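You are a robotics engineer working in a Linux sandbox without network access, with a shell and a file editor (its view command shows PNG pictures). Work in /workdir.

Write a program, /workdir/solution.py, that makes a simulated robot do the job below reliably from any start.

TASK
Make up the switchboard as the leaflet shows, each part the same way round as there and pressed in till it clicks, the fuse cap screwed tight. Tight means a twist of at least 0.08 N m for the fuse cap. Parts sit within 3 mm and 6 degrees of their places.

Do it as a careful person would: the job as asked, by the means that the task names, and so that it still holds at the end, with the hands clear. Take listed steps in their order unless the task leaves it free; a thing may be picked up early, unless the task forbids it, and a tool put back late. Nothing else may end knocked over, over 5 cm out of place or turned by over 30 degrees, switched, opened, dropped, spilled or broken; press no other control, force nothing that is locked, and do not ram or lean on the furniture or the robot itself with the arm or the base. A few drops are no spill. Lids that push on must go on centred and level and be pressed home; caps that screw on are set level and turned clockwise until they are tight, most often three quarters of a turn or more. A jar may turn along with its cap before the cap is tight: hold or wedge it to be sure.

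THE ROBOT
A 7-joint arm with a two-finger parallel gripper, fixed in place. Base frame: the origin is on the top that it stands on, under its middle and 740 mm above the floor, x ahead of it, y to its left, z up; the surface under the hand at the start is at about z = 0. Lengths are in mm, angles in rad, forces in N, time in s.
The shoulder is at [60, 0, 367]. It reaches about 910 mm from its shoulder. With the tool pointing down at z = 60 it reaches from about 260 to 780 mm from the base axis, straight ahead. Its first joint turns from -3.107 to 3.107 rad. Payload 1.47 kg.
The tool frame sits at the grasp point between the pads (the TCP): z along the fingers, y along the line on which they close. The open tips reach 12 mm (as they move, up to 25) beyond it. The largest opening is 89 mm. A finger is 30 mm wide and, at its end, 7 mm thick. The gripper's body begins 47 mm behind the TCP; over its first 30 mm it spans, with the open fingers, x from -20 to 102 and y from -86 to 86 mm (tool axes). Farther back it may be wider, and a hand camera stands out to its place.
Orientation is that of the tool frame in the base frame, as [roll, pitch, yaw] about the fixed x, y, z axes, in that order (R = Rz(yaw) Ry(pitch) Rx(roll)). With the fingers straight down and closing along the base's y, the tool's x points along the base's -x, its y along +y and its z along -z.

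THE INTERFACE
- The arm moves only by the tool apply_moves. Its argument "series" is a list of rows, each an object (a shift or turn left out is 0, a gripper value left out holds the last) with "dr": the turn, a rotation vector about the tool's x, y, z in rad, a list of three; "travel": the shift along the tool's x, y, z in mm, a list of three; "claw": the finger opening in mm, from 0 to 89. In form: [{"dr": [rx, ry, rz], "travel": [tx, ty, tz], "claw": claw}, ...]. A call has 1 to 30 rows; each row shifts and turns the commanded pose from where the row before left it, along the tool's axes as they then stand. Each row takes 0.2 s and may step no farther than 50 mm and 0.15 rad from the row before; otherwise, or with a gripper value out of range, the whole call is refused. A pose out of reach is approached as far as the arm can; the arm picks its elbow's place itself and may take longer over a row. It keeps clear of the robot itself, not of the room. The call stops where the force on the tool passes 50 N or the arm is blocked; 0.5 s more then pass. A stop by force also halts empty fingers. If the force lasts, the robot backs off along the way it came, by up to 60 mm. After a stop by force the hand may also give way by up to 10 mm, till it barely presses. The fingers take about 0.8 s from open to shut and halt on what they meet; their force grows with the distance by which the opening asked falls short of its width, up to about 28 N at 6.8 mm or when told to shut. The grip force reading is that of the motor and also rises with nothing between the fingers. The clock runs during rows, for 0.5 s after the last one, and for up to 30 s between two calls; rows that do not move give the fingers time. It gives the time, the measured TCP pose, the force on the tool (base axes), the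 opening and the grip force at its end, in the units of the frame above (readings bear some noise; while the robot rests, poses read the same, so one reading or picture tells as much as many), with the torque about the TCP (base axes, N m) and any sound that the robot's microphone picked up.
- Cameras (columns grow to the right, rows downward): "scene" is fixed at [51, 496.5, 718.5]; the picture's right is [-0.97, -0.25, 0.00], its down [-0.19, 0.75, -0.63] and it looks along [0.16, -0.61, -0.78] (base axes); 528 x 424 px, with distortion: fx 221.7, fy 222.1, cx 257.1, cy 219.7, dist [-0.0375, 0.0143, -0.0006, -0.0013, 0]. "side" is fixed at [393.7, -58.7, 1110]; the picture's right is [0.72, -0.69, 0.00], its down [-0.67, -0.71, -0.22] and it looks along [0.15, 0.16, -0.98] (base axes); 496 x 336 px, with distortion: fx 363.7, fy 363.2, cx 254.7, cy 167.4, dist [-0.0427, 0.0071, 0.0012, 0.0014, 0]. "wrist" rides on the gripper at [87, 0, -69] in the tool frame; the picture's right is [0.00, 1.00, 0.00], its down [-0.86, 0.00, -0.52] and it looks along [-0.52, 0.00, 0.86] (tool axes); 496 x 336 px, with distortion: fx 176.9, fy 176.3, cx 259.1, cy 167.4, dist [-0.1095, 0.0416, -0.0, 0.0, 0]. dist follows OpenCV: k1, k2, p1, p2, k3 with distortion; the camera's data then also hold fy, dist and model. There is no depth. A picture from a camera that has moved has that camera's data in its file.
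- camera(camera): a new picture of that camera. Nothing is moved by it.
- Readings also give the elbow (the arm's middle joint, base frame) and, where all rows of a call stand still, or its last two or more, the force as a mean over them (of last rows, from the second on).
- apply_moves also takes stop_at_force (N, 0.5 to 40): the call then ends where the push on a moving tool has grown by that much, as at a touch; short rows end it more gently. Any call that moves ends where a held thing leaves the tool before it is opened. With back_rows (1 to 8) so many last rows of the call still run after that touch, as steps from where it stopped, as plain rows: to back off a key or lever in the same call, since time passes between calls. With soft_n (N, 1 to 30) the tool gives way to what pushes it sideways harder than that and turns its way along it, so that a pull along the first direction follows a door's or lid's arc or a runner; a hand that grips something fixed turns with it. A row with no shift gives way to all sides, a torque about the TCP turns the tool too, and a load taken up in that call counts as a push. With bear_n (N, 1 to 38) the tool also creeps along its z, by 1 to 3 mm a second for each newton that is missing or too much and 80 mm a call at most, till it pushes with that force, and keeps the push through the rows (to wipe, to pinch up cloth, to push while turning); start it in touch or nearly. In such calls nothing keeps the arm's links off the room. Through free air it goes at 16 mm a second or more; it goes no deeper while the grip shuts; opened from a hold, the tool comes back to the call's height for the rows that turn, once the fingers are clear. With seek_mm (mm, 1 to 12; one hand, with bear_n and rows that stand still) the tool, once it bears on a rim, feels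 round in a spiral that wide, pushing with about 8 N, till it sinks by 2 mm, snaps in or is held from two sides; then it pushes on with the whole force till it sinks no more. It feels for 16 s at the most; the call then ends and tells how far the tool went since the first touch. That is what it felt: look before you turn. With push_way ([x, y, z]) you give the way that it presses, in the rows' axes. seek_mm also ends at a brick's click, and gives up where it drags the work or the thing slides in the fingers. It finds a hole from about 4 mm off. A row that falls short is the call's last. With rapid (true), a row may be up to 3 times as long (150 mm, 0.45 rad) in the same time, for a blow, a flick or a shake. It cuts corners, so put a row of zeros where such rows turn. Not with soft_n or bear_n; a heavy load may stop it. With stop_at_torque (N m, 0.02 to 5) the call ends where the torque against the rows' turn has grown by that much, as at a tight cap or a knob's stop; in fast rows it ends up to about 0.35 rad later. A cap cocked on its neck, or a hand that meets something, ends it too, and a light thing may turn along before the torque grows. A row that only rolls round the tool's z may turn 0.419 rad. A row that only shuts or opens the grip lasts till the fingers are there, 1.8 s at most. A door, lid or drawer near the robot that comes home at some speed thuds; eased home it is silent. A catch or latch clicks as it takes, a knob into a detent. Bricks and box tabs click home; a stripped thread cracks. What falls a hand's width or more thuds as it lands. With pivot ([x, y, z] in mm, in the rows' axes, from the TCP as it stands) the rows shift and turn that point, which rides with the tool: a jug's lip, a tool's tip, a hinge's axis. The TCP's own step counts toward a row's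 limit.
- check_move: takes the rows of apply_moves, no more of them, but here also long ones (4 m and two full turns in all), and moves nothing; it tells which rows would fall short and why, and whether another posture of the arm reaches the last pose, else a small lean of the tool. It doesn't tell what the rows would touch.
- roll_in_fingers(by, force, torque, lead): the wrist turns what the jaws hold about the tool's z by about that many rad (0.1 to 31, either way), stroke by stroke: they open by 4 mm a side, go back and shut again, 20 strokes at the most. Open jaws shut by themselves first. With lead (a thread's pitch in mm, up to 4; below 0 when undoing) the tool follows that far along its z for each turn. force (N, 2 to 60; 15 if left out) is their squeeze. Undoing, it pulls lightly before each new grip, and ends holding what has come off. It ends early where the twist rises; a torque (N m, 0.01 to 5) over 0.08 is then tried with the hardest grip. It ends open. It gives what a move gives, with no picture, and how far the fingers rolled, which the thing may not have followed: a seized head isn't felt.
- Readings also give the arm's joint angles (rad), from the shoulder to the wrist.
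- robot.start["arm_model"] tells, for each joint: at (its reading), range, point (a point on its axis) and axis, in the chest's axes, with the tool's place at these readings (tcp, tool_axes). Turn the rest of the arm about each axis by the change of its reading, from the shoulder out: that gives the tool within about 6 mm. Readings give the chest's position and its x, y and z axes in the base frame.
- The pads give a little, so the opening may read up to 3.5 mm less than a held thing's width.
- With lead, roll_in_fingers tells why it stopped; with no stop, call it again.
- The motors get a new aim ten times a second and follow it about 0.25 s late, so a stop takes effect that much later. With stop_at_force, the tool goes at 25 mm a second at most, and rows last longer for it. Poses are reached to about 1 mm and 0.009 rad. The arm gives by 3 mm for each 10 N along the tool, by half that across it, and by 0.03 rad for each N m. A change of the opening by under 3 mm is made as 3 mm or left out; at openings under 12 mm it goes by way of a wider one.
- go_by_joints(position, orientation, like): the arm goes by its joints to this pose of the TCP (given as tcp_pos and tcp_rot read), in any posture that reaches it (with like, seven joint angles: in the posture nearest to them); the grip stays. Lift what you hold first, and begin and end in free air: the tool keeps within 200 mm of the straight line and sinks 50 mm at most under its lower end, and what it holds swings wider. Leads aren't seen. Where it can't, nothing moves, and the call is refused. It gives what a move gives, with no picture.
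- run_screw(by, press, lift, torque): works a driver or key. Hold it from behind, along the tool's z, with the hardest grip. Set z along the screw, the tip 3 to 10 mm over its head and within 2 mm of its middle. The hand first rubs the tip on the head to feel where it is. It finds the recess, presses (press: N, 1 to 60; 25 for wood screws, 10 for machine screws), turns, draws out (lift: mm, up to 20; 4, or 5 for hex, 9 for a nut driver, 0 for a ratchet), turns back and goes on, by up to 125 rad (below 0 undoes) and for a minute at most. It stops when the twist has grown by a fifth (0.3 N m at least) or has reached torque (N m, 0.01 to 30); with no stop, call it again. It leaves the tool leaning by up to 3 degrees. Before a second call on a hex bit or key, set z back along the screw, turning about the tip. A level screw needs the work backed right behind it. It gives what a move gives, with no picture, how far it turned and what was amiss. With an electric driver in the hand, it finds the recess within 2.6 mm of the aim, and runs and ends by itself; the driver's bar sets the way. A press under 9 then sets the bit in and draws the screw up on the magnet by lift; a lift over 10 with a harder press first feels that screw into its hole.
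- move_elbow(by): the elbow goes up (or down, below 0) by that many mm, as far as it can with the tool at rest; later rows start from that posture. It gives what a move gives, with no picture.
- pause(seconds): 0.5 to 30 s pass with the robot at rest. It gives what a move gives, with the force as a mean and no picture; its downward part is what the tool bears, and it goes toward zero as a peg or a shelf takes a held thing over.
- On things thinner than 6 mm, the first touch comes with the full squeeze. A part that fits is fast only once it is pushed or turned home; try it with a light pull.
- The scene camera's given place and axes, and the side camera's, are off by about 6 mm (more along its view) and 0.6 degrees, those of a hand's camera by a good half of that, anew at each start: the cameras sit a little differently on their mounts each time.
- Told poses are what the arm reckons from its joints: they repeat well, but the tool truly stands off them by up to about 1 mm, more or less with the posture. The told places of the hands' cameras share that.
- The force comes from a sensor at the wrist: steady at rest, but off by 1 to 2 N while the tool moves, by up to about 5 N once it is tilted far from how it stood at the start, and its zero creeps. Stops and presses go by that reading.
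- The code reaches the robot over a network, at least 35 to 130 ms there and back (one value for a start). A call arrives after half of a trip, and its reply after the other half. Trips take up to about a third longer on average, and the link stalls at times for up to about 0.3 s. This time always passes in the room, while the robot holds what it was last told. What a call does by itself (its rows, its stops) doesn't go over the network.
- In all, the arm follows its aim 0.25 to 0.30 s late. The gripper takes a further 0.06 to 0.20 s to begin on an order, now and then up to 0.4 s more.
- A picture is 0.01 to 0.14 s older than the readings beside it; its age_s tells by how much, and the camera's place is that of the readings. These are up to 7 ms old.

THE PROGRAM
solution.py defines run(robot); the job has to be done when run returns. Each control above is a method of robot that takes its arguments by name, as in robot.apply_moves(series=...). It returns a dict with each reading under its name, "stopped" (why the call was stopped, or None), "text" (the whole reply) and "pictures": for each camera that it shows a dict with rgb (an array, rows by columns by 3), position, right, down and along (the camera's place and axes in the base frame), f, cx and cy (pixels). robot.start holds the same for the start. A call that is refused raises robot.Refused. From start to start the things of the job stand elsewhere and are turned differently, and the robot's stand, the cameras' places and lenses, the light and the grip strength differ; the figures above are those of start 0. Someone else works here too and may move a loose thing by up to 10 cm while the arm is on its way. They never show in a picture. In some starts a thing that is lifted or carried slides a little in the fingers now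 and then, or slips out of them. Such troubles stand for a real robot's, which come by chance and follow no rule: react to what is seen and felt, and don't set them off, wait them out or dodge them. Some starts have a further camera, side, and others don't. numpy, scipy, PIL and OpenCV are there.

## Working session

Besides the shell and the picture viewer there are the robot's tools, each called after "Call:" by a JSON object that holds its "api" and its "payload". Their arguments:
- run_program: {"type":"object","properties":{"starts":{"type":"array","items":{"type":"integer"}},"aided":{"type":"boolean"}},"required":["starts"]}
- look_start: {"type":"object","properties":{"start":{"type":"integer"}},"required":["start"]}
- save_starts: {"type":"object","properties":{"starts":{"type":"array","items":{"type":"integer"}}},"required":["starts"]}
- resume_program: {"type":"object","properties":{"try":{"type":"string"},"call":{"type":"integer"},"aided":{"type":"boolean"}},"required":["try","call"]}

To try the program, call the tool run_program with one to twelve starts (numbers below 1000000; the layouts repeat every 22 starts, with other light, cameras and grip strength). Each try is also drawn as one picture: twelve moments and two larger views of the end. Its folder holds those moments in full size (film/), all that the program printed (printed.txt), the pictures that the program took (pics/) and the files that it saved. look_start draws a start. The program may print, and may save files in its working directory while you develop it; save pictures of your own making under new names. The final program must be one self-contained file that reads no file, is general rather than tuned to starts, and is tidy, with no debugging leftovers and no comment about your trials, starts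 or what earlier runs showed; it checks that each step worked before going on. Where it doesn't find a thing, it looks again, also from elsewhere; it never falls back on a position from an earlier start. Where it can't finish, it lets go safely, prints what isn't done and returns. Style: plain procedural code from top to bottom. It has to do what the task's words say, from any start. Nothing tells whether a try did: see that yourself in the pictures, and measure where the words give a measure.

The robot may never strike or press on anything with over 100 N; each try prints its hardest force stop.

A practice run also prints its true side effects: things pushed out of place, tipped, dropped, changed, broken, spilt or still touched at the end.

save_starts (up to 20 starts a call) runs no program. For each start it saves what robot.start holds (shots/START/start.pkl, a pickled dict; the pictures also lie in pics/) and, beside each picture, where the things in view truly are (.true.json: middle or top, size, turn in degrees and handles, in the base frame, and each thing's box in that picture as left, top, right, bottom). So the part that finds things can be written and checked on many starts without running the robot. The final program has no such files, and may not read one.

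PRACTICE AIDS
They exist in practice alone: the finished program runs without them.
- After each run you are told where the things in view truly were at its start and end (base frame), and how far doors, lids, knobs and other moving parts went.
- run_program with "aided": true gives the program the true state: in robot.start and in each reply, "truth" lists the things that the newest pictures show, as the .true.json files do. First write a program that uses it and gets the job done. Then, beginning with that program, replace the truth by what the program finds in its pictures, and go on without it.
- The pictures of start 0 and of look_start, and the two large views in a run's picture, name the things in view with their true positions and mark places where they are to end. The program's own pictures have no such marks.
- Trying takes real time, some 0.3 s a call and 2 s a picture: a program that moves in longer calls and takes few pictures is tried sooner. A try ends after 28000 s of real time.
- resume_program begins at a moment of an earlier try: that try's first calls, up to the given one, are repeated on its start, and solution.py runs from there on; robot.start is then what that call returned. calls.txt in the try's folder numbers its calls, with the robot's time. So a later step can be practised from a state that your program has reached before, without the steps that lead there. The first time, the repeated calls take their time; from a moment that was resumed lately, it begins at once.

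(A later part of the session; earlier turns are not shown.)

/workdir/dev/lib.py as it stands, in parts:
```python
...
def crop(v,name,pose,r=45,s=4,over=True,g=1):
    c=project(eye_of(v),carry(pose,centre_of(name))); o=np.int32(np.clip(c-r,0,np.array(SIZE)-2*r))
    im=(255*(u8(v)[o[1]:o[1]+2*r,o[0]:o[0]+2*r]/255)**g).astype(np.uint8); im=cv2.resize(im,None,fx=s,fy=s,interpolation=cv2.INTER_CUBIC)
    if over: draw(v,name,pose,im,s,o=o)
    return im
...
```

Call:
{"api": "run_program", "payload": {"starts": [149,150,151,152,153,154,155,157,163,164,165,166]}}

```text
start 149: the program ran to its end; ended at 1120 s after 811 calls; force stops 0; side effects: none; picture: runs/040_start149/film.png
truly, at the start (base frame, mm): neutral bar middle [583.0, 20.0, 21.0], turned -97.0 degrees; earth bar middle [527.0, 45.0, 21.0], turned 42.0 degrees; grey grid middle [407.0, 146.0, 26.0], turned -45.0 degrees; indicator lamp middle [310.0, 71.0, 29.0], turned -45.0 degrees; fuse holder middle [618.0, -238.0, 30.0], turned -45.0 degrees; light switch middle [385.0, -4.0, 30.0], turned -45.0 degrees; light switch middle [272.0, 108.0, 30.0], turned -45.0 degrees; light switch middle [655.0, -275.0, 30.0], turned -45.0 degrees; bell push middle [750.0, -402.0, 30.0], turned -139.0 degrees; fan regulator middle [272.0, -1.0, 32.0], turned -45.0 degrees; socket module middle [326.0, -56.0, 28.0], turned -45.0 degrees; socket module middle [621.0, -351.0, 28.0], turned -45.0 degrees; charger module middle [530.0, -372.0, 16.0], turned -153.0 degrees; power switch middle [347.0, 33.0, 30.0], turned -45.0 degrees; power switch middle [730.0, -350.0, 30.0], turned -45.0 degrees; gold face plate middle [768.0, -215.0, 28.0], turned -45.0 degrees
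truly, at the end (base frame, mm): neutral bar middle [463.0, -89.0, 25.0], turned 134.0 degrees; earth bar middle [534.0, -160.0, 25.0], turned -45.0 degrees; grey grid middle [498.0, -125.0, 59.0], turned -45.0 degrees; indicator lamp middle [465.0, -42.0, 60.0], turned -45.0 degrees; fuse holder middle [481.0, -59.0, 62.0], turned -45.0 degrees; light switch middle [515.0, -92.0, 62.0], turned -45.0 degrees; light switch middle [531.0, -109.0, 62.0], turned -45.0 degrees; light switch middle [498.0, -76.0, 61.0], turned -46.0 degrees; bell push middle [548.0, -126.0, 62.0], turned -45.0 degrees; fan regulator middle [572.0, -151.0, 63.0], turned -45.0 degrees; socket module middle [474.0, -149.0, 59.0], turned -46.0 degrees; socket module middle [425.0, -99.0, 59.0], turned -45.0 degrees; charger module middle [524.0, -199.0, 59.0], turned 135.0 degrees; power switch middle [450.0, -123.0, 61.0], turned -45.0 degrees; power switch middle [499.0, -174.0, 62.0], turned -46.0 degrees; gold face plate middle [498.0, -125.0, 69.0], turned -45.0 degrees
The switchboard is made up.

start 150: the program ran to its end; ended at 1192 s after 805 calls; force stops 0; side effects: none; picture: runs/040_start150/film.png
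truly, at the start (base frame, mm): neutral bar middle [554.0, -41.0, 21.0], turned -51.0 degrees; earth bar middle [598.0, 40.0, 21.0], turned -41.0 degrees; grey grid middle [372.0, 181.0, 26.0], turned -45.0 degrees; indicator lamp middle [274.0, 106.0, 29.0], turned -45.0 degrees; fuse holder middle [558.0, -206.0, 30.0], turned -145.0 degrees; light switch middle [519.0, 89.0, 30.0], turned 33.0 degrees; light switch middle [237.0, 144.0, 30.0], turned -45.0 degrees; light switch middle [620.0, -240.0, 30.0], turned -45.0 degrees; bell push middle [658.0, -277.0, 30.0], turned -45.0 degrees; fan regulator middle [236.0, 34.0, 32.0], turned -45.0 degrees; socket module middle [291.0, -21.0, 28.0], turned -45.0 degrees; socket module middle [524.0, -390.0, 16.0], turned 152.0 degrees; charger module middle [499.0, -310.0, 24.0], turned -90.0 degrees; power switch middle [312.0, 69.0, 30.0], turned -45.0 degrees; power switch middle [716.0, -342.0, 30.0], turned 137.0 degrees; gold face plate middle [733.0, -180.0, 28.0], turned -45.0 degrees
truly, at the end (base frame, mm): neutral bar middle [427.0, -54.0, 25.0], turned -45.0 degrees; earth bar middle [498.0, -124.0, 25.0], turned -45.0 degrees; grey grid middle [463.0, -89.0, 59.0], turned -45.0 degrees; indicator lamp middle [429.0, -6.0, 61.0], turned -45.0 degrees; fuse holder middle [445.0, -23.0, 62.0], turned 135.0 degrees; light switch middle [479.0, -56.0, 61.0], turned -45.0 degrees; light switch middle [495.0, -73.0, 61.0], turned -44.0 degrees; light switch middle [462.0, -40.0, 61.0], turned -45.0 degrees; bell push middle [512.0, -89.0, 61.0], turned -45.0 degrees; fan regulator middle [537.0, -115.0, 63.0], turned -45.0 degrees; socket module middle [439.0, -113.0, 59.0], turned -45.0 degrees; socket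 module middle [389.0, -63.0, 59.0], turned -45.0 degrees; charger module middle [489.0, -163.0, 59.0], turned -45.0 degrees; power switch middle [414.0, -88.0, 62.0], turned -45.0 degrees; power switch middle [464.0, -138.0, 62.0], turned -45.0 degrees; gold face plate middle [463.0, -89.0, 69.0], turned -45.0 degrees
The switchboard is made up.

start 151: the program ran to its end; ended at 1116 s after 746 calls; force stops 0; side effects: none; picture: runs/040_start151/film.png
truly, at the start (base frame, mm): neutral bar middle [571.0, 14.0, 21.0], turned -117.0 degrees; earth bar middle [649.0, -115.0, 21.0], turned 174.0 degrees; grey grid middle [407.0, 146.0, 26.0], turned -45.0 degrees; indicator lamp middle [310.0, 71.0, 29.0], turned -45.0 degrees; fuse holder middle [602.0, -234.0, 30.0], turned -102.0 degrees; light switch middle [385.0, -4.0, 30.0], turned -45.0 degrees; light switch middle [272.0, 108.0, 30.0], turned -45.0 degrees; light switch middle [655.0, -275.0, 30.0], turned -45.0 degrees; bell push middle [759.0, -395.0, 30.0], turned 87.0 degrees; fan regulator middle [272.0, -1.0, 32.0], turned -45.0 degrees; socket module middle [400.0, -264.0, 16.0], turned -139.0 degrees; socket module middle [593.0, -422.0, 16.0], turned -130.0 degrees; charger module middle [504.0, -370.0, 16.0], turned 142.0 degrees; power switch middle [347.0, 33.0, 30.0], turned -45.0 degrees; power switch middle [716.0, -330.0, 30.0], turned -130.0 degrees; gold face plate middle [768.0, -215.0, 28.0], turned -45.0 degrees
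truly, at the end (base frame, mm): neutral bar middle [463.0, -89.0, 25.0], turned -45.0 degrees; earth bar middle [533.0, -160.0, 25.0], turned 135.0 degrees; grey grid middle [498.0, -124.0, 59.0], turned -45.0 degrees; indicator lamp middle [464.0, -42.0, 61.0], turned -45.0 degrees; fuse holder middle [481.0, -59.0, 61.0], turned -45.0 degrees; light switch middle [514.0, -92.0, 62.0], turned -45.0 degrees; light switch middle [531.0, -108.0, 62.0], turned -45.0 degrees; light switch middle [498.0, -75.0, 61.0], turned -45.0 degrees; bell push middle [547.0, -125.0, 62.0], turned -45.0 degrees; fan regulator middle [572.0, -150.0, 63.0], turned -45.0 degrees; socket module middle [474.0, -148.0, 59.0], turned -45.0 degrees; socket module middle [424.0, -99.0, 59.0], turned -45.0 degrees; charger module middle [524.0, -198.0, 59.0], turned 135.0 degrees; power switch middle [449.0, -123.0, 61.0], turned -45.0 degrees; power switch middle [499.0, -173.0, 62.0], turned -45.0 degrees; gold face plate middle [498.0, -124.0, 69.0], turned -45.0 degrees
The switchboard is made up.

start 152: the program ran to its end; ended at 1175 s after 818 calls; force stops 0; side effects: none; picture: runs/040_start152/film.png
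truly, at the start (base frame, mm): neutral bar middle [451.0, 78.0, 21.0], turned 133.0 degrees; earth bar middle [516.0, 103.0, 21.0], turned 8.0 degrees; grey grid middle [337.0, 216.0, 26.0], turned -45.0 degrees; indicator lamp middle [239.0, 141.0, 29.0], turned -45.0 degrees; fuse holder middle [547.0, -167.0, 30.0], turned -45.0 degrees; light switch middle [307.0, 47.0, 30.0], turned -157.0 degrees; light switch middle [195.0, 211.0, 30.0], turned 31.0 degrees; light switch middle [585.0, -204.0, 30.0], turned -45.0 degrees; bell push middle [672.0, -322.0, 30.0], turned 134.0 degrees; fan regulator middle [201.0, 69.0, 32.0], turned -45.0 degrees; socket module middle [255.0, 15.0, 28.0], turned -45.0 degrees; socket module middle [543.0, -367.0, 21.0], turned 151.0 degrees; charger module middle [356.0, -215.0, 16.0], turned 33.0 degrees; power switch middle [276.0, 104.0, 30.0], turned -45.0 degrees; power switch middle [660.0, -279.0, 30.0], turned -45.0 degrees; gold face plate middle [697.0, -144.0, 28.0], turned -45.0 degrees
truly, at the end (base frame, mm): neutral bar middle [393.0, -18.0, 25.0], turned 135.0 degrees; earth bar middle [463.0, -89.0, 25.0], turned -45.0 degrees; grey grid middle [428.0, -54.0, 59.0], turned -45.0 degrees; indicator lamp middle [394.0, 29.0, 61.0], turned -45.0 degrees; fuse holder middle [411.0, 12.0, 61.0], turned -45.0 degrees; light switch middle [461.0, -38.0, 61.0], turned -45.0 degrees; light switch middle [444.0, -21.0, 62.0], turned -45.0 degrees; light switch middle [428.0, -4.0, 61.0], turned -45.0 degrees; bell push middle [477.0, -55.0, 62.0], turned -45.0 degrees; fan regulator middle [502.0, -80.0, 63.0], turned -45.0 degrees; socket module middle [354.0, -28.0, 59.0], turned -45.0 degrees; socket module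 middle [404.0, -78.0, 59.0], turned -45.0 degrees; charger module middle [454.0, -128.0, 59.0], turned -45.0 degrees; power switch middle [429.0, -103.0, 62.0], turned -45.0 degrees; power switch middle [379.0, -52.0, 61.0], turned -45.0 degrees; gold face plate middle [428.0, -54.0, 69.0], turned -45.0 degrees
The switchboard is made up.

start 153: the program ran to its end; ended at 1074 s after 746 calls; force stops 0; side effects: none; picture: runs/040_start153/film.png
truly, at the start (base frame, mm): neutral bar middle [434.0, 395.0, 21.0], turned -4.0 degrees; earth bar middle [545.0, 428.0, 21.0], turned -101.0 degrees; grey grid middle [235.0, 391.0, 26.0], turned 0.0 degrees; indicator lamp middle [219.0, 269.0, 29.0], turned 0.0 degrees; fuse holder middle [646.0, 257.0, 30.0], turned -25.0 degrees; light switch middle [325.0, 269.0, 30.0], turned 0.0 degrees; light switch middle [166.0, 269.0, 30.0], turned 0.0 degrees; light switch middle [708.0, 269.0, 30.0], turned 0.0 degrees; bell push middle [761.0, 269.0, 30.0], turned 0.0 degrees; fan regulator middle [243.0, 191.0, 32.0], turned 0.0 degrees; socket module middle [320.0, 191.0, 28.0], turned 0.0 degrees; socket module middle [700.0, 121.0, 16.0], turned 94.0 degrees; charger module middle [628.0, 109.0, 16.0], turned -30.0 degrees; power switch middle [272.0, 269.0, 30.0], turned 0.0 degrees; power switch middle [814.0, 269.0, 30.0], turned 0.0 degrees; gold face plate middle [745.0, 391.0, 28.0], turned 0.0 degrees
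truly, at the end (base frame, mm): neutral bar middle [440.0, 264.0, 25.0], turned 0.0 degrees; earth bar middle [540.0, 264.0, 25.0], turned 0.0 degrees; grey grid middle [490.0, 264.0, 59.0], turned 0.0 degrees; indicator lamp middle [408.0, 298.0, 60.0], turned 0.0 degrees; fuse holder middle [431.0, 298.0, 61.0], turned 0.0 degrees; light switch middle [478.0, 298.0, 62.0], turned 1.0 degrees; light switch middle [502.0, 298.0, 62.0], turned 0.0 degrees; light switch middle [455.0, 298.0, 62.0], turned 0.0 degrees; bell push middle [525.0, 298.0, 62.0], turned 0.0 degrees; fan regulator middle [561.0, 298.0, 63.0], turned 0.0 degrees; socket module middle [420.0, 230.0, 59.0], turned 0.0 degrees; socket module middle [490.0, 230.0, 59.0], turned 0.0 degrees; charger module middle [561.0, 230.0, 59.0], turned 0.0 degrees; power switch middle [455.0, 230.0, 62.0], turned 0.0 degrees; power switch middle [526.0, 230.0, 61.0], turned 0.0 degrees; gold face plate middle [490.0, 264.0, 69.0], turned 0.0 degrees
The switchboard is made up.

start 154: the program ran to its end; ended at 1097 s after 738 calls; force stops 0; side effects: none; picture: runs/040_start154/film.png
truly, at the start (base frame, mm): cartridge fuse middle [490.0, 364.0, 28.0], turned 0.0 degrees; neutral bar middle [583.0, 331.0, 21.0], turned 57.0 degrees; earth bar middle [399.0, 385.0, 21.0], turned -2.0 degrees; grey grid middle [235.0, 341.0, 26.0], turned 0.0 degrees; indicator lamp middle [219.0, 219.0, 29.0], turned 0.0 degrees; fuse holder middle [655.0, 219.0, 30.0], turned 0.0 degrees; light switch middle [431.0, 337.0, 30.0], turned -54.0 degrees; light switch middle [166.0, 219.0, 30.0], turned 0.0 degrees; light switch middle [708.0, 219.0, 30.0], turned 0.0 degrees; bell push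 middle [761.0, 219.0, 30.0], turned 0.0 degrees; fan regulator middle [243.0, 141.0, 32.0], turned 0.0 degrees; socket module middle [320.0, 141.0, 28.0], turned 0.0 degrees; socket module middle [733.0, 49.0, 16.0], turned -84.0 degrees; charger module middle [451.0, 43.0, 16.0], turned -43.0 degrees; power switch middle [272.0, 219.0, 30.0], turned 0.0 degrees; power switch middle [856.0, 223.0, 30.0], turned -109.0 degrees
truly, at the end (base frame, mm): neutral bar middle [441.0, 214.0, 25.0], turned 0.0 degrees; earth bar middle [541.0, 213.0, 25.0], turned 0.0 degrees; grey grid middle [491.0, 214.0, 59.0], turned 0.0 degrees; indicator lamp middle [409.0, 248.0, 61.0], turned -1.0 degrees; fuse holder middle [432.0, 248.0, 61.0], turned 0.0 degrees; light switch middle [503.0, 248.0, 61.0], turned -1.0 degrees; light switch middle [479.0, 248.0, 62.0], turned 0.0 degrees; light switch middle [456.0, 248.0, 61.0], turned 0.0 degrees; bell push middle [526.0, 248.0, 61.0], turned 0.0 degrees; fan regulator middle [562.0, 247.0, 63.0], turned -1.0 degrees; socket module middle [420.0, 180.0, 59.0], turned 0.0 degrees; socket module middle [491.0, 180.0, 59.0], turned 0.0 degrees; charger module middle [561.0, 179.0, 59.0], turned 0.0 degrees; power switch middle [455.0, 180.0, 61.0], turned 0.0 degrees; power switch middle [526.0, 180.0, 62.0], turned 0.0 degrees; gold face plate middle [491.0, 214.0, 69.0], turned 0.0 degrees
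The switchboard is made up.

start 155: the program ran to its end; ended at 1119 s after 734 calls; force stops 0; side effects: none; picture: runs/040_start155/film.png
truly, at the start (base frame, mm): neutral bar middle [561.0, 60.0, 21.0], turned 94.0 degrees; earth bar middle [665.0, -70.0, 21.0], turned -78.0 degrees; grey grid middle [407.0, 146.0, 26.0], turned -45.0 degrees; indicator lamp middle [310.0, 71.0, 29.0], turned -45.0 degrees; fuse holder middle [618.0, -238.0, 30.0], turned -45.0 degrees; light switch middle [385.0, -4.0, 30.0], turned -45.0 degrees; light switch middle [256.0, 213.0, 18.0], turned -53.0 degrees; light switch middle [655.0, -275.0, 30.0], turned -45.0 degrees; bell push middle [693.0, -313.0, 30.0], turned -45.0 degrees; fan regulator middle [272.0, -1.0, 32.0], turned -45.0 degrees; socket module middle [326.0, -56.0, 28.0], turned -45.0 degrees; socket module middle [640.0, -402.0, 28.0], turned 141.0 degrees; charger module middle [517.0, -329.0, 24.0], turned -83.0 degrees; power switch middle [347.0, 33.0, 30.0], turned -45.0 degrees; power switch middle [749.0, -383.0, 30.0], turned 177.0 degrees; gold face plate middle [768.0, -215.0, 28.0], turned -45.0 degrees
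truly, at the end (base frame, mm): neutral bar middle [462.0, -89.0, 25.0], turned -45.0 degrees; earth bar middle [533.0, -160.0, 25.0], turned -45.0 degrees; grey grid middle [498.0, -125.0, 59.0], turned -45.0 degrees; indicator lamp middle [464.0, -42.0, 60.0], turned -45.0 degrees; fuse holder middle [480.0, -59.0, 61.0], turned -45.0 degrees; light switch middle [514.0, -92.0, 61.0], turned -45.0 degrees; light switch middle [530.0, -109.0, 62.0], turned -45.0 degrees; light switch middle [497.0, -75.0, 62.0], turned -45.0 degrees; bell push middle [547.0, -125.0, 61.0], turned -45.0 degrees; fan regulator middle [572.0, -150.0, 63.0], turned -45.0 degrees; socket module middle [424.0, -99.0, 59.0], turned -45.0 degrees; socket module middle [474.0, -149.0, 59.0], turned -45.0 degrees; charger module middle [524.0, -199.0, 59.0], turned -45.0 degrees; power switch middle [449.0, -124.0, 61.0], turned -45.0 degrees; power switch middle [499.0, -174.0, 62.0], turned -45.0 degrees; gold face plate middle [498.0, -125.0, 69.0], turned -45.0 degrees
The switchboard is made up.

start 157: the program ran to its end; ended at 1238 s after 827 calls; force stops 0; side effects: none; picture: runs/040_start157/film.png
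truly, at the start (base frame, mm): neutral bar middle [393.0, -289.0, 21.0], turned 83.0 degrees; earth bar middle [412.0, -431.0, 21.0], turned -92.0 degrees; grey grid middle [391.0, -85.0, 26.0], turned -90.0 degrees; indicator lamp middle [282.0, -51.0, 29.0], turned 28.0 degrees; fuse holder middle [269.0, -505.0, 30.0], turned -90.0 degrees; light switch middle [269.0, -175.0, 30.0], turned -90.0 degrees; light switch middle [278.0, 12.0, 30.0], turned 26.0 degrees; light switch middle [269.0, -558.0, 30.0], turned -90.0 degrees; bell push middle [261.0, -648.0, 30.0], turned -31.0 degrees; fan regulator middle [191.0, -93.0, 32.0], turned -90.0 degrees; socket module middle [191.0, -170.0, 28.0], turned -90.0 degrees; socket module middle [101.0, -626.0, 16.0], turned -143.0 degrees; charger module middle [150.0, -386.0, 28.0], turned -99.0 degrees; power switch middle [269.0, -122.0, 30.0], turned -90.0 degrees; power switch middle [257.0, -739.0, 18.0], turned 90.0 degrees; gold face plate middle [391.0, -595.0, 28.0], turned -90.0 degrees
truly, at the end (base frame, mm): neutral bar middle [264.0, -291.0, 25.0], turned 90.0 degrees; earth bar middle [264.0, -391.0, 25.0], turned -90.0 degrees; grey grid middle [264.0, -341.0, 59.0], turned -90.0 degrees; indicator lamp middle [298.0, -258.0, 61.0], turned -90.0 degrees; fuse holder middle [298.0, -282.0, 61.0], turned -90.0 degrees; light switch middle [298.0, -329.0, 61.0], turned -90.0 degrees; light switch middle [298.0, -352.0, 61.0], turned -90.0 degrees; light switch middle [298.0, -305.0, 61.0], turned -90.0 degrees; bell push middle [298.0, -376.0, 62.0], turned -90.0 degrees; fan regulator middle [298.0, -411.0, 63.0], turned -90.0 degrees; socket module middle [230.0, -341.0, 59.0], turned -90.0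 degrees; socket module middle [230.0, -270.0, 59.0], turned -90.0 degrees; charger module middle [230.0, -411.0, 59.0], turned -90.0 degrees; power switch middle [230.0, -305.0, 62.0], turned -89.0 degrees; power switch middle [230.0, -376.0, 62.0], turned -90.0 degrees; gold face plate middle [264.0, -341.0, 69.0], turned -90.0 degrees
The switchboard is made up.

start 163: the program ran to its end; ended at 1140 s after 797 calls; force stops 0; side effects: none; picture: runs/040_start163/film.png
truly, at the start (base frame, mm): neutral bar middle [448.0, 90.0, 21.0], turned -22.0 degrees; earth bar middle [614.0, -22.0, 21.0], turned -130.0 degrees; grey grid middle [337.0, 216.0, 26.0], turned -45.0 degrees; indicator lamp middle [239.0, 141.0, 29.0], turned -45.0 degrees; fuse holder middle [547.0, -167.0, 30.0], turned -45.0 degrees; light switch middle [305.0, 56.0, 30.0], turned 170.0 degrees; light switch middle [202.0, 179.0, 30.0], turned -45.0 degrees; light switch middle [585.0, -204.0, 30.0], turned -45.0 degrees; bell push middle [622.0, -242.0, 30.0], turned -45.0 degrees; fan regulator middle [201.0, 69.0, 32.0], turned -45.0 degrees; socket module middle [255.0, 15.0, 28.0], turned -45.0 degrees; socket module middle [552.0, -370.0, 22.0], turned 56.0 degrees; charger module middle [361.0, -231.0, 16.0], turned -177.0 degrees; power switch middle [276.0, 104.0, 30.0], turned -45.0 degrees; power switch middle [714.0, -343.0, 24.0], turned -102.0 degrees; gold face plate middle [697.0, -144.0, 28.0], turned -45.0 degrees
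truly, at the end (base frame, mm): neutral bar middle [392.0, -18.0, 25.0], turned -45.0 degrees; earth bar middle [462.0, -89.0, 25.0], turned -45.0 degrees; grey grid middle [427.0, -54.0, 59.0], turned -45.0 degrees; indicator lamp middle [393.0, 29.0, 61.0], turned -45.0 degrees; fuse holder middle [410.0, 12.0, 62.0], turned -45.0 degrees; light switch middle [443.0, -21.0, 62.0], turned -45.0 degrees; light switch middle [460.0, -38.0, 62.0], turned -45.0 degrees; light switch middle [427.0, -5.0, 62.0], turned -46.0 degrees; bell push middle [476.0, -54.0, 61.0], turned -45.0 degrees; fan regulator middle [501.0, -80.0, 63.0], turned -45.0 degrees; socket module middle [353.0, -28.0, 59.0], turned -45.0 degrees; socket module middle [403.0, -78.0, 59.0], turned -45.0 degrees; charger module middle [453.0, -128.0, 59.0], turned 135.0 degrees; power switch middle [378.0, -52.0, 61.0], turned -45.0 degrees; power switch middle [428.0, -102.0, 61.0], turned -45.0 degrees; gold face plate middle [427.0, -54.0, 69.0], turned -45.0 degrees
The switchboard is made up.

start 164: the program ran to its end; ended at 1142 s after 789 calls; force stops 0; side effects: none; picture: runs/040_start164/film.png
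truly, at the start (base frame, mm): neutral bar middle [492.0, 55.0, 21.0], turned 146.0 degrees; earth bar middle [581.0, 3.0, 21.0], turned -23.0 degrees; grey grid middle [337.0, 216.0, 26.0], turned -45.0 degrees; indicator lamp middle [239.0, 141.0, 29.0], turned -45.0 degrees; fuse holder middle [547.0, -167.0, 30.0], turned -45.0 degrees; light switch middle [314.0, 66.0, 30.0], turned -45.0 degrees; light switch middle [202.0, 179.0, 30.0], turned -45.0 degrees; light switch middle [600.0, 47.0, 30.0], turned -137.0 degrees; bell push middle [585.0, -225.0, 30.0], turned -153.0 degrees; fan regulator middle [318.0, -136.0, 26.0], turned 142.0 degrees; socket module middle [255.0, 15.0, 28.0], turned -45.0 degrees; socket module middle [653.0, -401.0, 24.0], turned 100.0 degrees; charger module middle [488.0, -211.0, 28.0], turned -116.0 degrees; power switch middle [276.0, 104.0, 30.0], turned -45.0 degrees; power switch middle [663.0, -313.0, 30.0], turned 88.0 degrees; gold face plate middle [697.0, -144.0, 28.0], turned -45.0 degrees
truly, at the end (base frame, mm): neutral bar middle [392.0, -18.0, 25.0], turned 135.0 degrees; earth bar middle [463.0, -89.0, 25.0], turned -45.0 degrees; grey grid middle [428.0, -53.0, 59.0], turned -45.0 degrees; indicator lamp middle [394.0, 29.0, 61.0], turned -45.0 degrees; fuse holder middle [410.0, 12.0, 61.0], turned -45.0 degrees; light switch middle [427.0, -4.0, 61.0], turned -45.0 degrees; light switch middle [460.0, -38.0, 62.0], turned -45.0 degrees; light switch middle [444.0, -21.0, 61.0], turned -45.0 degrees; bell push middle [477.0, -54.0, 61.0], turned -45.0 degrees; fan regulator middle [502.0, -79.0, 63.0], turned -45.0 degrees; socket module middle [354.0, -28.0, 59.0], turned -45.0 degrees; socket module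 middle [404.0, -77.0, 59.0], turned -45.0 degrees; charger module middle [453.0, -127.0, 59.0], turned -45.0 degrees; power switch middle [429.0, -102.0, 62.0], turned -45.0 degrees; power switch middle [379.0, -52.0, 61.0], turned -45.0 degrees; gold face plate middle [428.0, -53.0, 69.0], turned -45.0 degrees
The switchboard is made up.

start 165: the program ran to its end; ended at 1503 s after 993 calls; force stops 0; side effects: none; picture: runs/040_start165/film.png
truly, at the start (base frame, mm): neutral bar middle [387.0, -401.0, 21.0], turned -28.0 degrees; earth bar middle [443.0, -407.0, 21.0], turned 74.0 degrees; grey grid middle [391.0, -85.0, 26.0], turned -90.0 degrees; indicator lamp middle [273.0, 93.0, 22.0], turned 170.0 degrees; fuse holder middle [269.0, -505.0, 30.0], turned -90.0 degrees; light switch middle [269.0, -175.0, 30.0], turned -90.0 degrees; light switch middle [269.0, -16.0, 30.0], turned -90.0 degrees; light switch middle [269.0, -558.0, 30.0], turned -90.0 degrees; bell push middle [272.0, -647.0, 30.0], turned -26.0 degrees; fan regulator middle [199.0, -176.0, 32.0], turned 53.0 degrees; socket module middle [101.0, -390.0, 16.0], turned 134.0 degrees; socket module middle [120.0, -547.0, 16.0], turned 73.0 degrees; charger module middle [116.0, -297.0, 16.0], turned -4.0 degrees; power switch middle [269.0, -122.0, 30.0], turned -90.0 degrees; power switch middle [219.0, -773.0, 11.0], turned 32.0 degrees; gold face plate middle [391.0, -595.0, 28.0], turned -90.0 degrees
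truly, at the end (base frame, mm): neutral bar middle [264.0, -291.0, 25.0], turned -90.0 degrees; earth bar middle [264.0, -391.0, 25.0], turned 90.0 degrees; grey grid middle [264.0, -341.0, 59.0], turned -90.0 degrees; indicator lamp middle [298.0, -258.0, 61.0], turned 90.0 degrees; fuse holder middle [298.0, -282.0, 61.0], turned -90.0 degrees; light switch middle [299.0, -329.0, 62.0], turned -90.0 degrees; light switch middle [298.0, -352.0, 62.0], turned -90.0 degrees; light switch middle [299.0, -306.0, 62.0], turned -91.0 degrees; bell push middle [298.0, -376.0, 62.0], turned -90.0 degrees; fan regulator middle [298.0, -411.0, 63.0], turned -90.0 degrees; socket module middle [230.0, -341.0, 59.0], turned -90.0 degrees; socket module middle [230.0, -270.0, 59.0], turned -90.0 degrees; charger module middle [230.0, -411.0, 59.0], turned -90.0 degrees; power switch middle [230.0, -305.0, 62.0], turned -90.0 degrees; power switch middle [230.0, -376.0, 62.0], turned -90.0 degrees; gold face plate middle [264.0, -341.0, 69.0], turned -90.0 degrees
The switchboard is made up.

start 166: the program ran to its end; ended at 997 s after 690 calls; force stops 0; side effects: none; picture: runs/040_start166/film.png
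truly, at the start (base frame, mm): neutral bar middle [403.0, -418.0, 21.0], turned 107.0 degrees; earth bar middle [150.0, -260.0, 21.0], turned 67.0 degrees; grey grid middle [615.0, -391.0, 26.0], turned 180.0 degrees; indicator lamp middle [631.0, -269.0, 29.0], turned 180.0 degrees; fuse holder middle [195.0, -269.0, 30.0], turned 180.0 degrees; light switch middle [525.0, -269.0, 30.0], turned 180.0 degrees; light switch middle [684.0, -269.0, 30.0], turned 180.0 degrees; light switch middle [283.0, -434.0, 30.0], turned 107.0 degrees; bell push middle [-18.0, -250.0, 30.0], turned 159.0 degrees; fan regulator middle [607.0, -191.0, 32.0], turned 180.0 degrees; socket module middle [396.0, -120.0, 16.0], turned -120.0 degrees; socket module middle [60.0, -196.0, 28.0], turned -67.0 degrees; charger module middle [296.0, -105.0, 16.0], turned -162.0 degrees; power switch middle [578.0, -269.0, 30.0], turned 180.0 degrees; power switch middle [71.0, -258.0, 30.0], turned -109.0 degrees; gold face plate middle [105.0, -391.0, 28.0], turned 180.0 degrees
truly, at the end (base frame, mm): neutral bar middle [411.0, -264.0, 25.0], turned 0.0 degrees; earth bar middle [311.0, -264.0, 25.0], turned -180.0 degrees; grey grid middle [361.0, -264.0, 59.0], turned -180.0 degrees; indicator lamp middle [443.0, -298.0, 60.0], turned -180.0 degrees; fuse holder middle [420.0, -298.0, 61.0], turned -180.0 degrees; light switch middle [373.0, -298.0, 61.0], turned -180.0 degrees; light switch middle [396.0, -298.0, 62.0], turned -180.0 degrees; light switch middle [349.0, -299.0, 61.0], turned -180.0 degrees; bell push middle [326.0, -298.0, 62.0], turned -180.0 degrees; fan regulator middle [290.0, -298.0, 63.0], turned 180.0 degrees; socket module middle [431.0, -230.0, 59.0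], turned -180.0 degrees; socket module middle [361.0, -230.0, 59.0], turned -180.0 degrees; charger module middle [290.0, -230.0, 59.0], turned 180.0 degrees; power switch middle [396.0, -230.0, 62.0], turned 180.0 degrees; power switch middle [325.0, -230.0, 62.0], turned 180.0 degrees; gold face plate middle [361.0, -264.0, 69.0], turned -180.0 degrees
The switchboard is made up.
```

```bash
cd /workdir; cmp solution.py final_v1.py && echo same; ls runs | grep ^040; ls runs/040_start149; ls runs/040_start149/film | head -20; head -c 1500 runs/040_start149/calls.txt; echo; cat runs/040_start165/printed.txt
```

```text
same
040_start149
040_start150
040_start151
040_start152
040_start153
040_start154
040_start155
040_start157
040_start163
040_start164
040_start165
040_start166
calls.txt
film
film.png
pics
printed.txt
solution.py
00_0s.png
01_38s.png
02_98s.png
03_138s.png
04_193s.png
05_271s.png
06_374s.png
07_515s.png
08_721s.png
09_844s.png
10_987s.png
11_1120s.png
1 3.4 s go_by_joints
2 4.2 s apply_moves
3 4.2 s camera
4 7.7 s go_by_joints
5 8.5 s apply_moves
6 8.5 s camera
7 11.1 s go_by_joints
8 11.8 s apply_moves
9 11.9 s camera
10 14.4 s go_by_joints
11 15.2 s apply_moves
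12 15.2 s camera
13 19.3 s go_by_joints
14 20.0 s apply_moves
15 20.1 s camera
16 22.4 s go_by_joints
17 24.0 s apply_moves
18 24.0 s camera
19 25.3 s go_by_joints
20 26.1 s apply_moves
21 26.1 s camera
22 27.9 s go_by_joints
23 28.7 s apply_moves
24 28.7 s camera
25 29.9 s go_by_joints
26 30.7 s apply_moves
27 30.8 s camera
28 32.5 s go_by_joints
29 33.3 s apply_moves
30 33.3 s camera
31 34.8 s go_by_joints
32 35.6 s apply_moves
33 35.6 s camera
34 37.8 s go_by_joints
35 39.3 s apply_moves
36 39.4 s camera
37 66.2 s go_by_joints
38 67.9 s go_by_joints
39 69.5 s apply_moves
40 70.3 s apply_moves
41 70.3 s camera
42 74.2 s apply_moves
43 75.7 s apply_moves
44 77.1 s apply_moves
45 79.0 s go_by_joints
46 80.9 s go_by_joints
47 81.7 s apply_moves
48 81.7 s camera
49 83.0 s apply_moves
50 84.0 s apply_moves
51 84.9 s apply_moves
52 86.7 s apply_moves
53 87.7 s apply_moves
54 88.6 s apply_moves
55 89.6 s apply_moves
56 90.6 s apply_moves
57 91.6 s apply_moves
58 92.6 s apply_moves
59 93.4 s apply_moves
60 95.0 s apply_moves
61 95.9 s apply_moves
62 97.3 s apply_moves
63 98.3 s apply_moves
64 99.3 s apply_moves
65 100.2 s apply_moves
66 101.8 s apply_moves
67 102.8 s apply_moves
68 103.7 s apply_moves
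69 104.7 s apply_moves
70 105.7 s apply_moves
71 106.7 s apply_moves

The switchboard is made up.
```

```bash
cd /workdir; for d in runs/040_*; do echo $d $(wc -l < $d/calls.txt) $(tail -1 $d/calls.txt) ; awk '{print $4}' $d/calls.txt | sort | uniq -c | tr '\n' ' '; echo; awk 'NF>4' $d/calls.txt | head -5; done; python3 -c "
from PIL import Image
im=Image.open('runs/040_start149/film.png'); print(im.size)
im=Image.open('runs/040_start149/film/11_1120s.png'); print(im.size)"; ls runs/040_start149/pics | tail -5
```

```text
runs/040_start149 811 811 1119.6 s apply_moves
    603 apply_moves      83 camera     123 go_by_joints       2 roll_in_fingers 
runs/040_start150 805 805 1192.4 s apply_moves
    582 apply_moves      89 camera     132 go_by_joints       2 roll_in_fingers 
runs/040_start151 746 746 1115.9 s apply_moves
    548 apply_moves      79 camera     117 go_by_joints       2 roll_in_fingers 
runs/040_start152 818 818 1175.0 s apply_moves
    586 apply_moves      93 camera     137 go_by_joints       2 roll_in_fingers 
runs/040_start153 746 746 1073.6 s apply_moves
    554 apply_moves      74 camera     116 go_by_joints       2 roll_in_fingers 
runs/040_start154 738 738 1096.8 s apply_moves
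    549 apply_moves      74 camera     113 go_by_joints       2 roll_in_fingers 
runs/040_start155 734 734 1118.5 s apply_moves
    543 apply_moves      74 camera     115 go_by_joints       2 roll_in_fingers 
runs/040_start157 827 827 1238.4 s apply_moves
    588 apply_moves      98 camera     139 go_by_joints       2 roll_in_fingers 
runs/040_start163 797 797 1139.8 s apply_moves
    577 apply_moves      88 camera     131 go_by_joints       1 roll_in_fingers 
runs/040_start164 789 789 1142.3 s apply_moves
    573 apply_moves      88 camera     126 go_by_joints       2 roll_in_fingers 
runs/040_start165 992 992 1503.0 s apply_moves
    675 apply_moves     131 camera     184 go_by_joints       2 roll_in_fingers 
runs/040_start166 686 686 997.1 s apply_moves
    509 apply_moves      64 camera     111 go_by_joints       2 roll_in_fingers 
(1280, 1000)
(640, 400)
843_wrist.png
847_wrist.json
847_wrist.png
856_wrist.json
856_wrist.png
```

View /workdir/runs/040_start165/film.png

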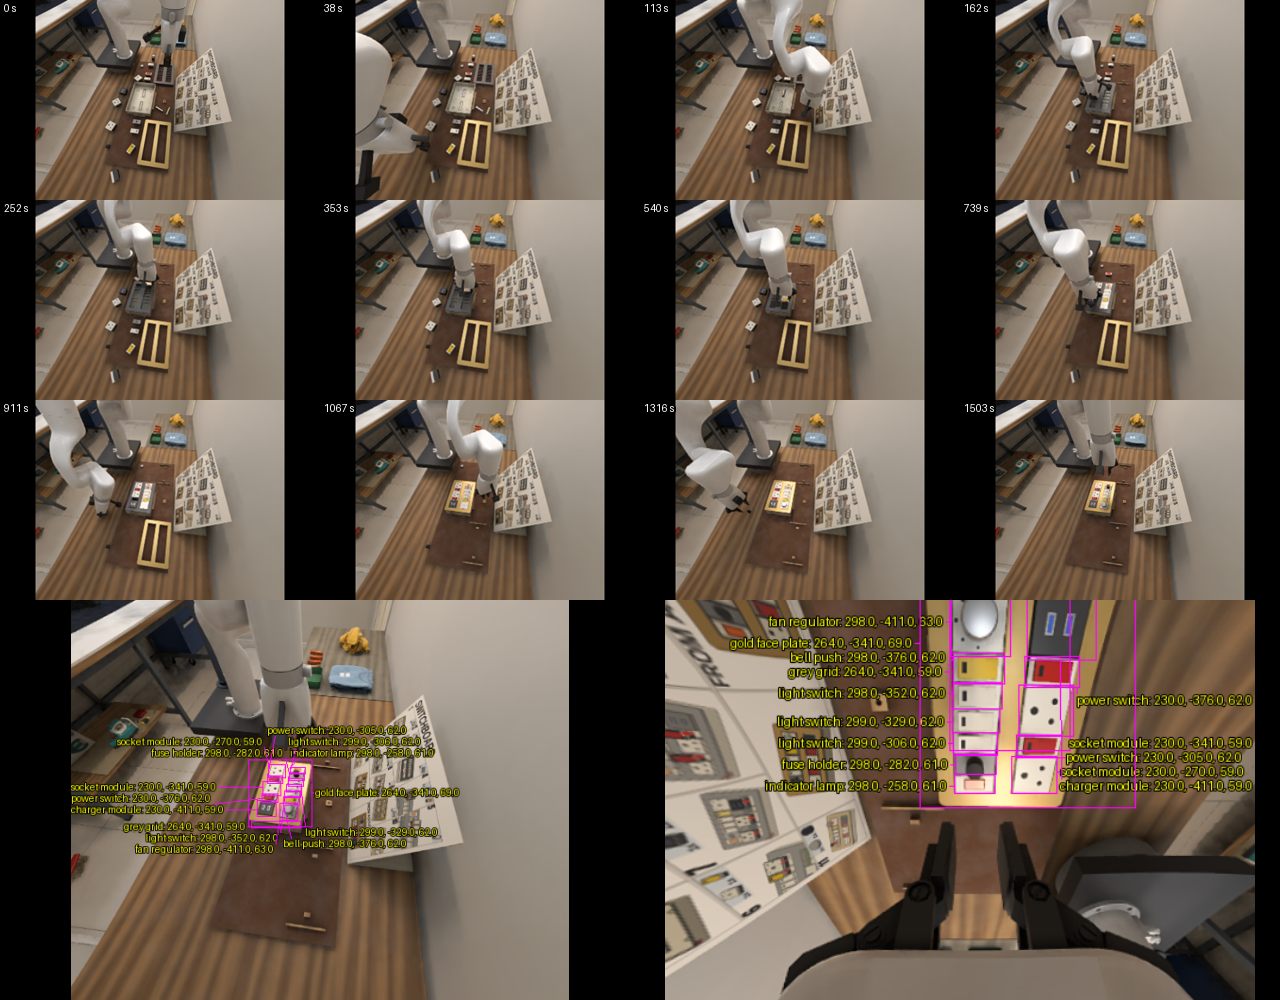

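```bash
cd /workdir; python3 - <<'E'
from PIL import Image, ImageDraw
import glob
ds=sorted(glob.glob('runs/040_*'))
M=Image.new('RGB',(4*400,3*330))
for i,d in enumerate(ds):
    im=Image.open(d+'/film.png').crop((830,600,1180,889)).resize((400,330),Image.LANCZOS)
    ImageDraw.Draw(im).text((4,316),d[-3:],fill=(0,255,255))
    M.paste(im,((i%4)*400,(i//4)*330))
M.save('/tmp/ends.png')
E
python3 - <<'E'
import glob
for d in sorted(glob.glob('/workdir/runs/040_*')):
    L=[l.split() for l in open(d+'/calls.txt')]
    s=''.join({'apply_moves':'.','camera':'C','go_by_joints':'g','roll_in_fingers':'R'}[l[3]] for l in L)
    if d.endswith(('165','166')): print(d); print(s)
E
grep -n "^def " solution.py | sed -n '1,200p' | awk -F'def ' '{print $2}' | cut -d'(' -f1 | tr '\n' ' '
```

```text
/workdir/runs/040_start165
g.Cg.Cg.Cg.Cg.Cg.Cg.Cg.Cg.Cg.Cg.Cg.Cg..C...gg.C.............gg..C....gg.C............g.Cg.Cgg..C...gg.C......g............gg.Cg.Cg..C...gggg.C.....Cgg..C....gg.C.......................gg..C...gg.C.......................gg..C...gg.C.......................gg..C...gg..C...gg.C......................gg.Cg.Cg..C...gg.C.....Cg..C...gg.C.......................g..C...gg.C.......................gg.Cg.Cg..C...gg.C.....Cg..C....gg.C...................gg..C...ggg.C...............gg..C...ggg.C................ggg..C...ggg.C..................gg..C...gg.C......................g.Cg.Cg..C....g.Cg.Cgg..C....g.Cg.Cgg..C....g.Cg.Cg..C...gg.C.....Cg.Cg.Cg..Cg.Cg.Cg..C...gg.C.....Cgg..C...gg.C......................g.Cg.Cg..C...gg.C..................gg..C...gg.C..........gg.Cg.Cg..C...ggg.C.....Cgg..C...gg.C..................gg.Cg.Cg..C...gg.C.....Cg.Cg.Cg.Cg.Cg.Cg..C...gg.C.....Cgg.Cg.Cg..C....gg.C.....Cgg..Cg.Cg.Cg..C...gg.C.....Cgg.Cg.Cg..C....gg.C.....Cgg.Cg.Cg..C...gg.C.....Cgg..C...gg.C.....RR...
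/workdir/runs/040_start166
g.Cg.Cg.Cg.Cg.Cg.Cg.Cg.Cg.Cg.Cg.Cg.Cg..C...gg.C............gg..C...gg.C...........g.Cg.Cg..C...gg.C......g............gg..C...gg.C........................gg..C...ggg.C........................gg..C...gg.C......................gg..C...gg.C........................gg..C...gg.C........................gg..C...ggg.C.......................gg..C...gg.C...................ggg..C...ggg.C..................gg.Cg.Cg..C...gg.C.....Cg..C...ggg.C.................gg..C...ggg.C....................gg..C...gg.C.....................gg..C...gg.C....................g.Cg.Cgg..C...gg.C.................gg..C...gg.C.............gg..C...gg.C..................gg.Cg.Cggg...C....ggg.C.....Cgg..C...gg.C...RR...
turn turns spins turn_of placed down chain inverse carry shifted yaw_of tilt_of apart slant_of block disc module switch bar frame crossbars corners_of outward planes_of depth_in spread surface rim edges_of corners_in same_turns centre_of fingertip fingers learn_camera view_from eye_of project pixels trace find_edges fit_edges learn_colours colour_codes explain lookup likeness climb blur compare align find_kit sharpen_kit set_kit known height_map ground_under resting best_views strange_spots settle guesses look_alikes marks_shown grounded levelled polish likeness_at identify rummage named missing on_board in_play assign add_thing middle_of discover read_arm forward bearing joints_for own_boxes solids hand forearm obstacles gaps gap view_pose size_of grip_at fitting_grips lowest_lift room_for way_in fitting_plan approaches hold_costs rests_for free_spots set_down_plan staging_plan note act set_opening slide reach touch_down press holding held_pose spare_room swing fly snapshot tour look_at measure_box locate_kit locate_frame find_frame look_closer survey forget review hunt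 inspect hide measure_board measure_grip release check_hold grasp set_down take entry_of lift_of thumb press_home screw_cap lead_in put_in lies_in fell_in fit withdraw run 
```

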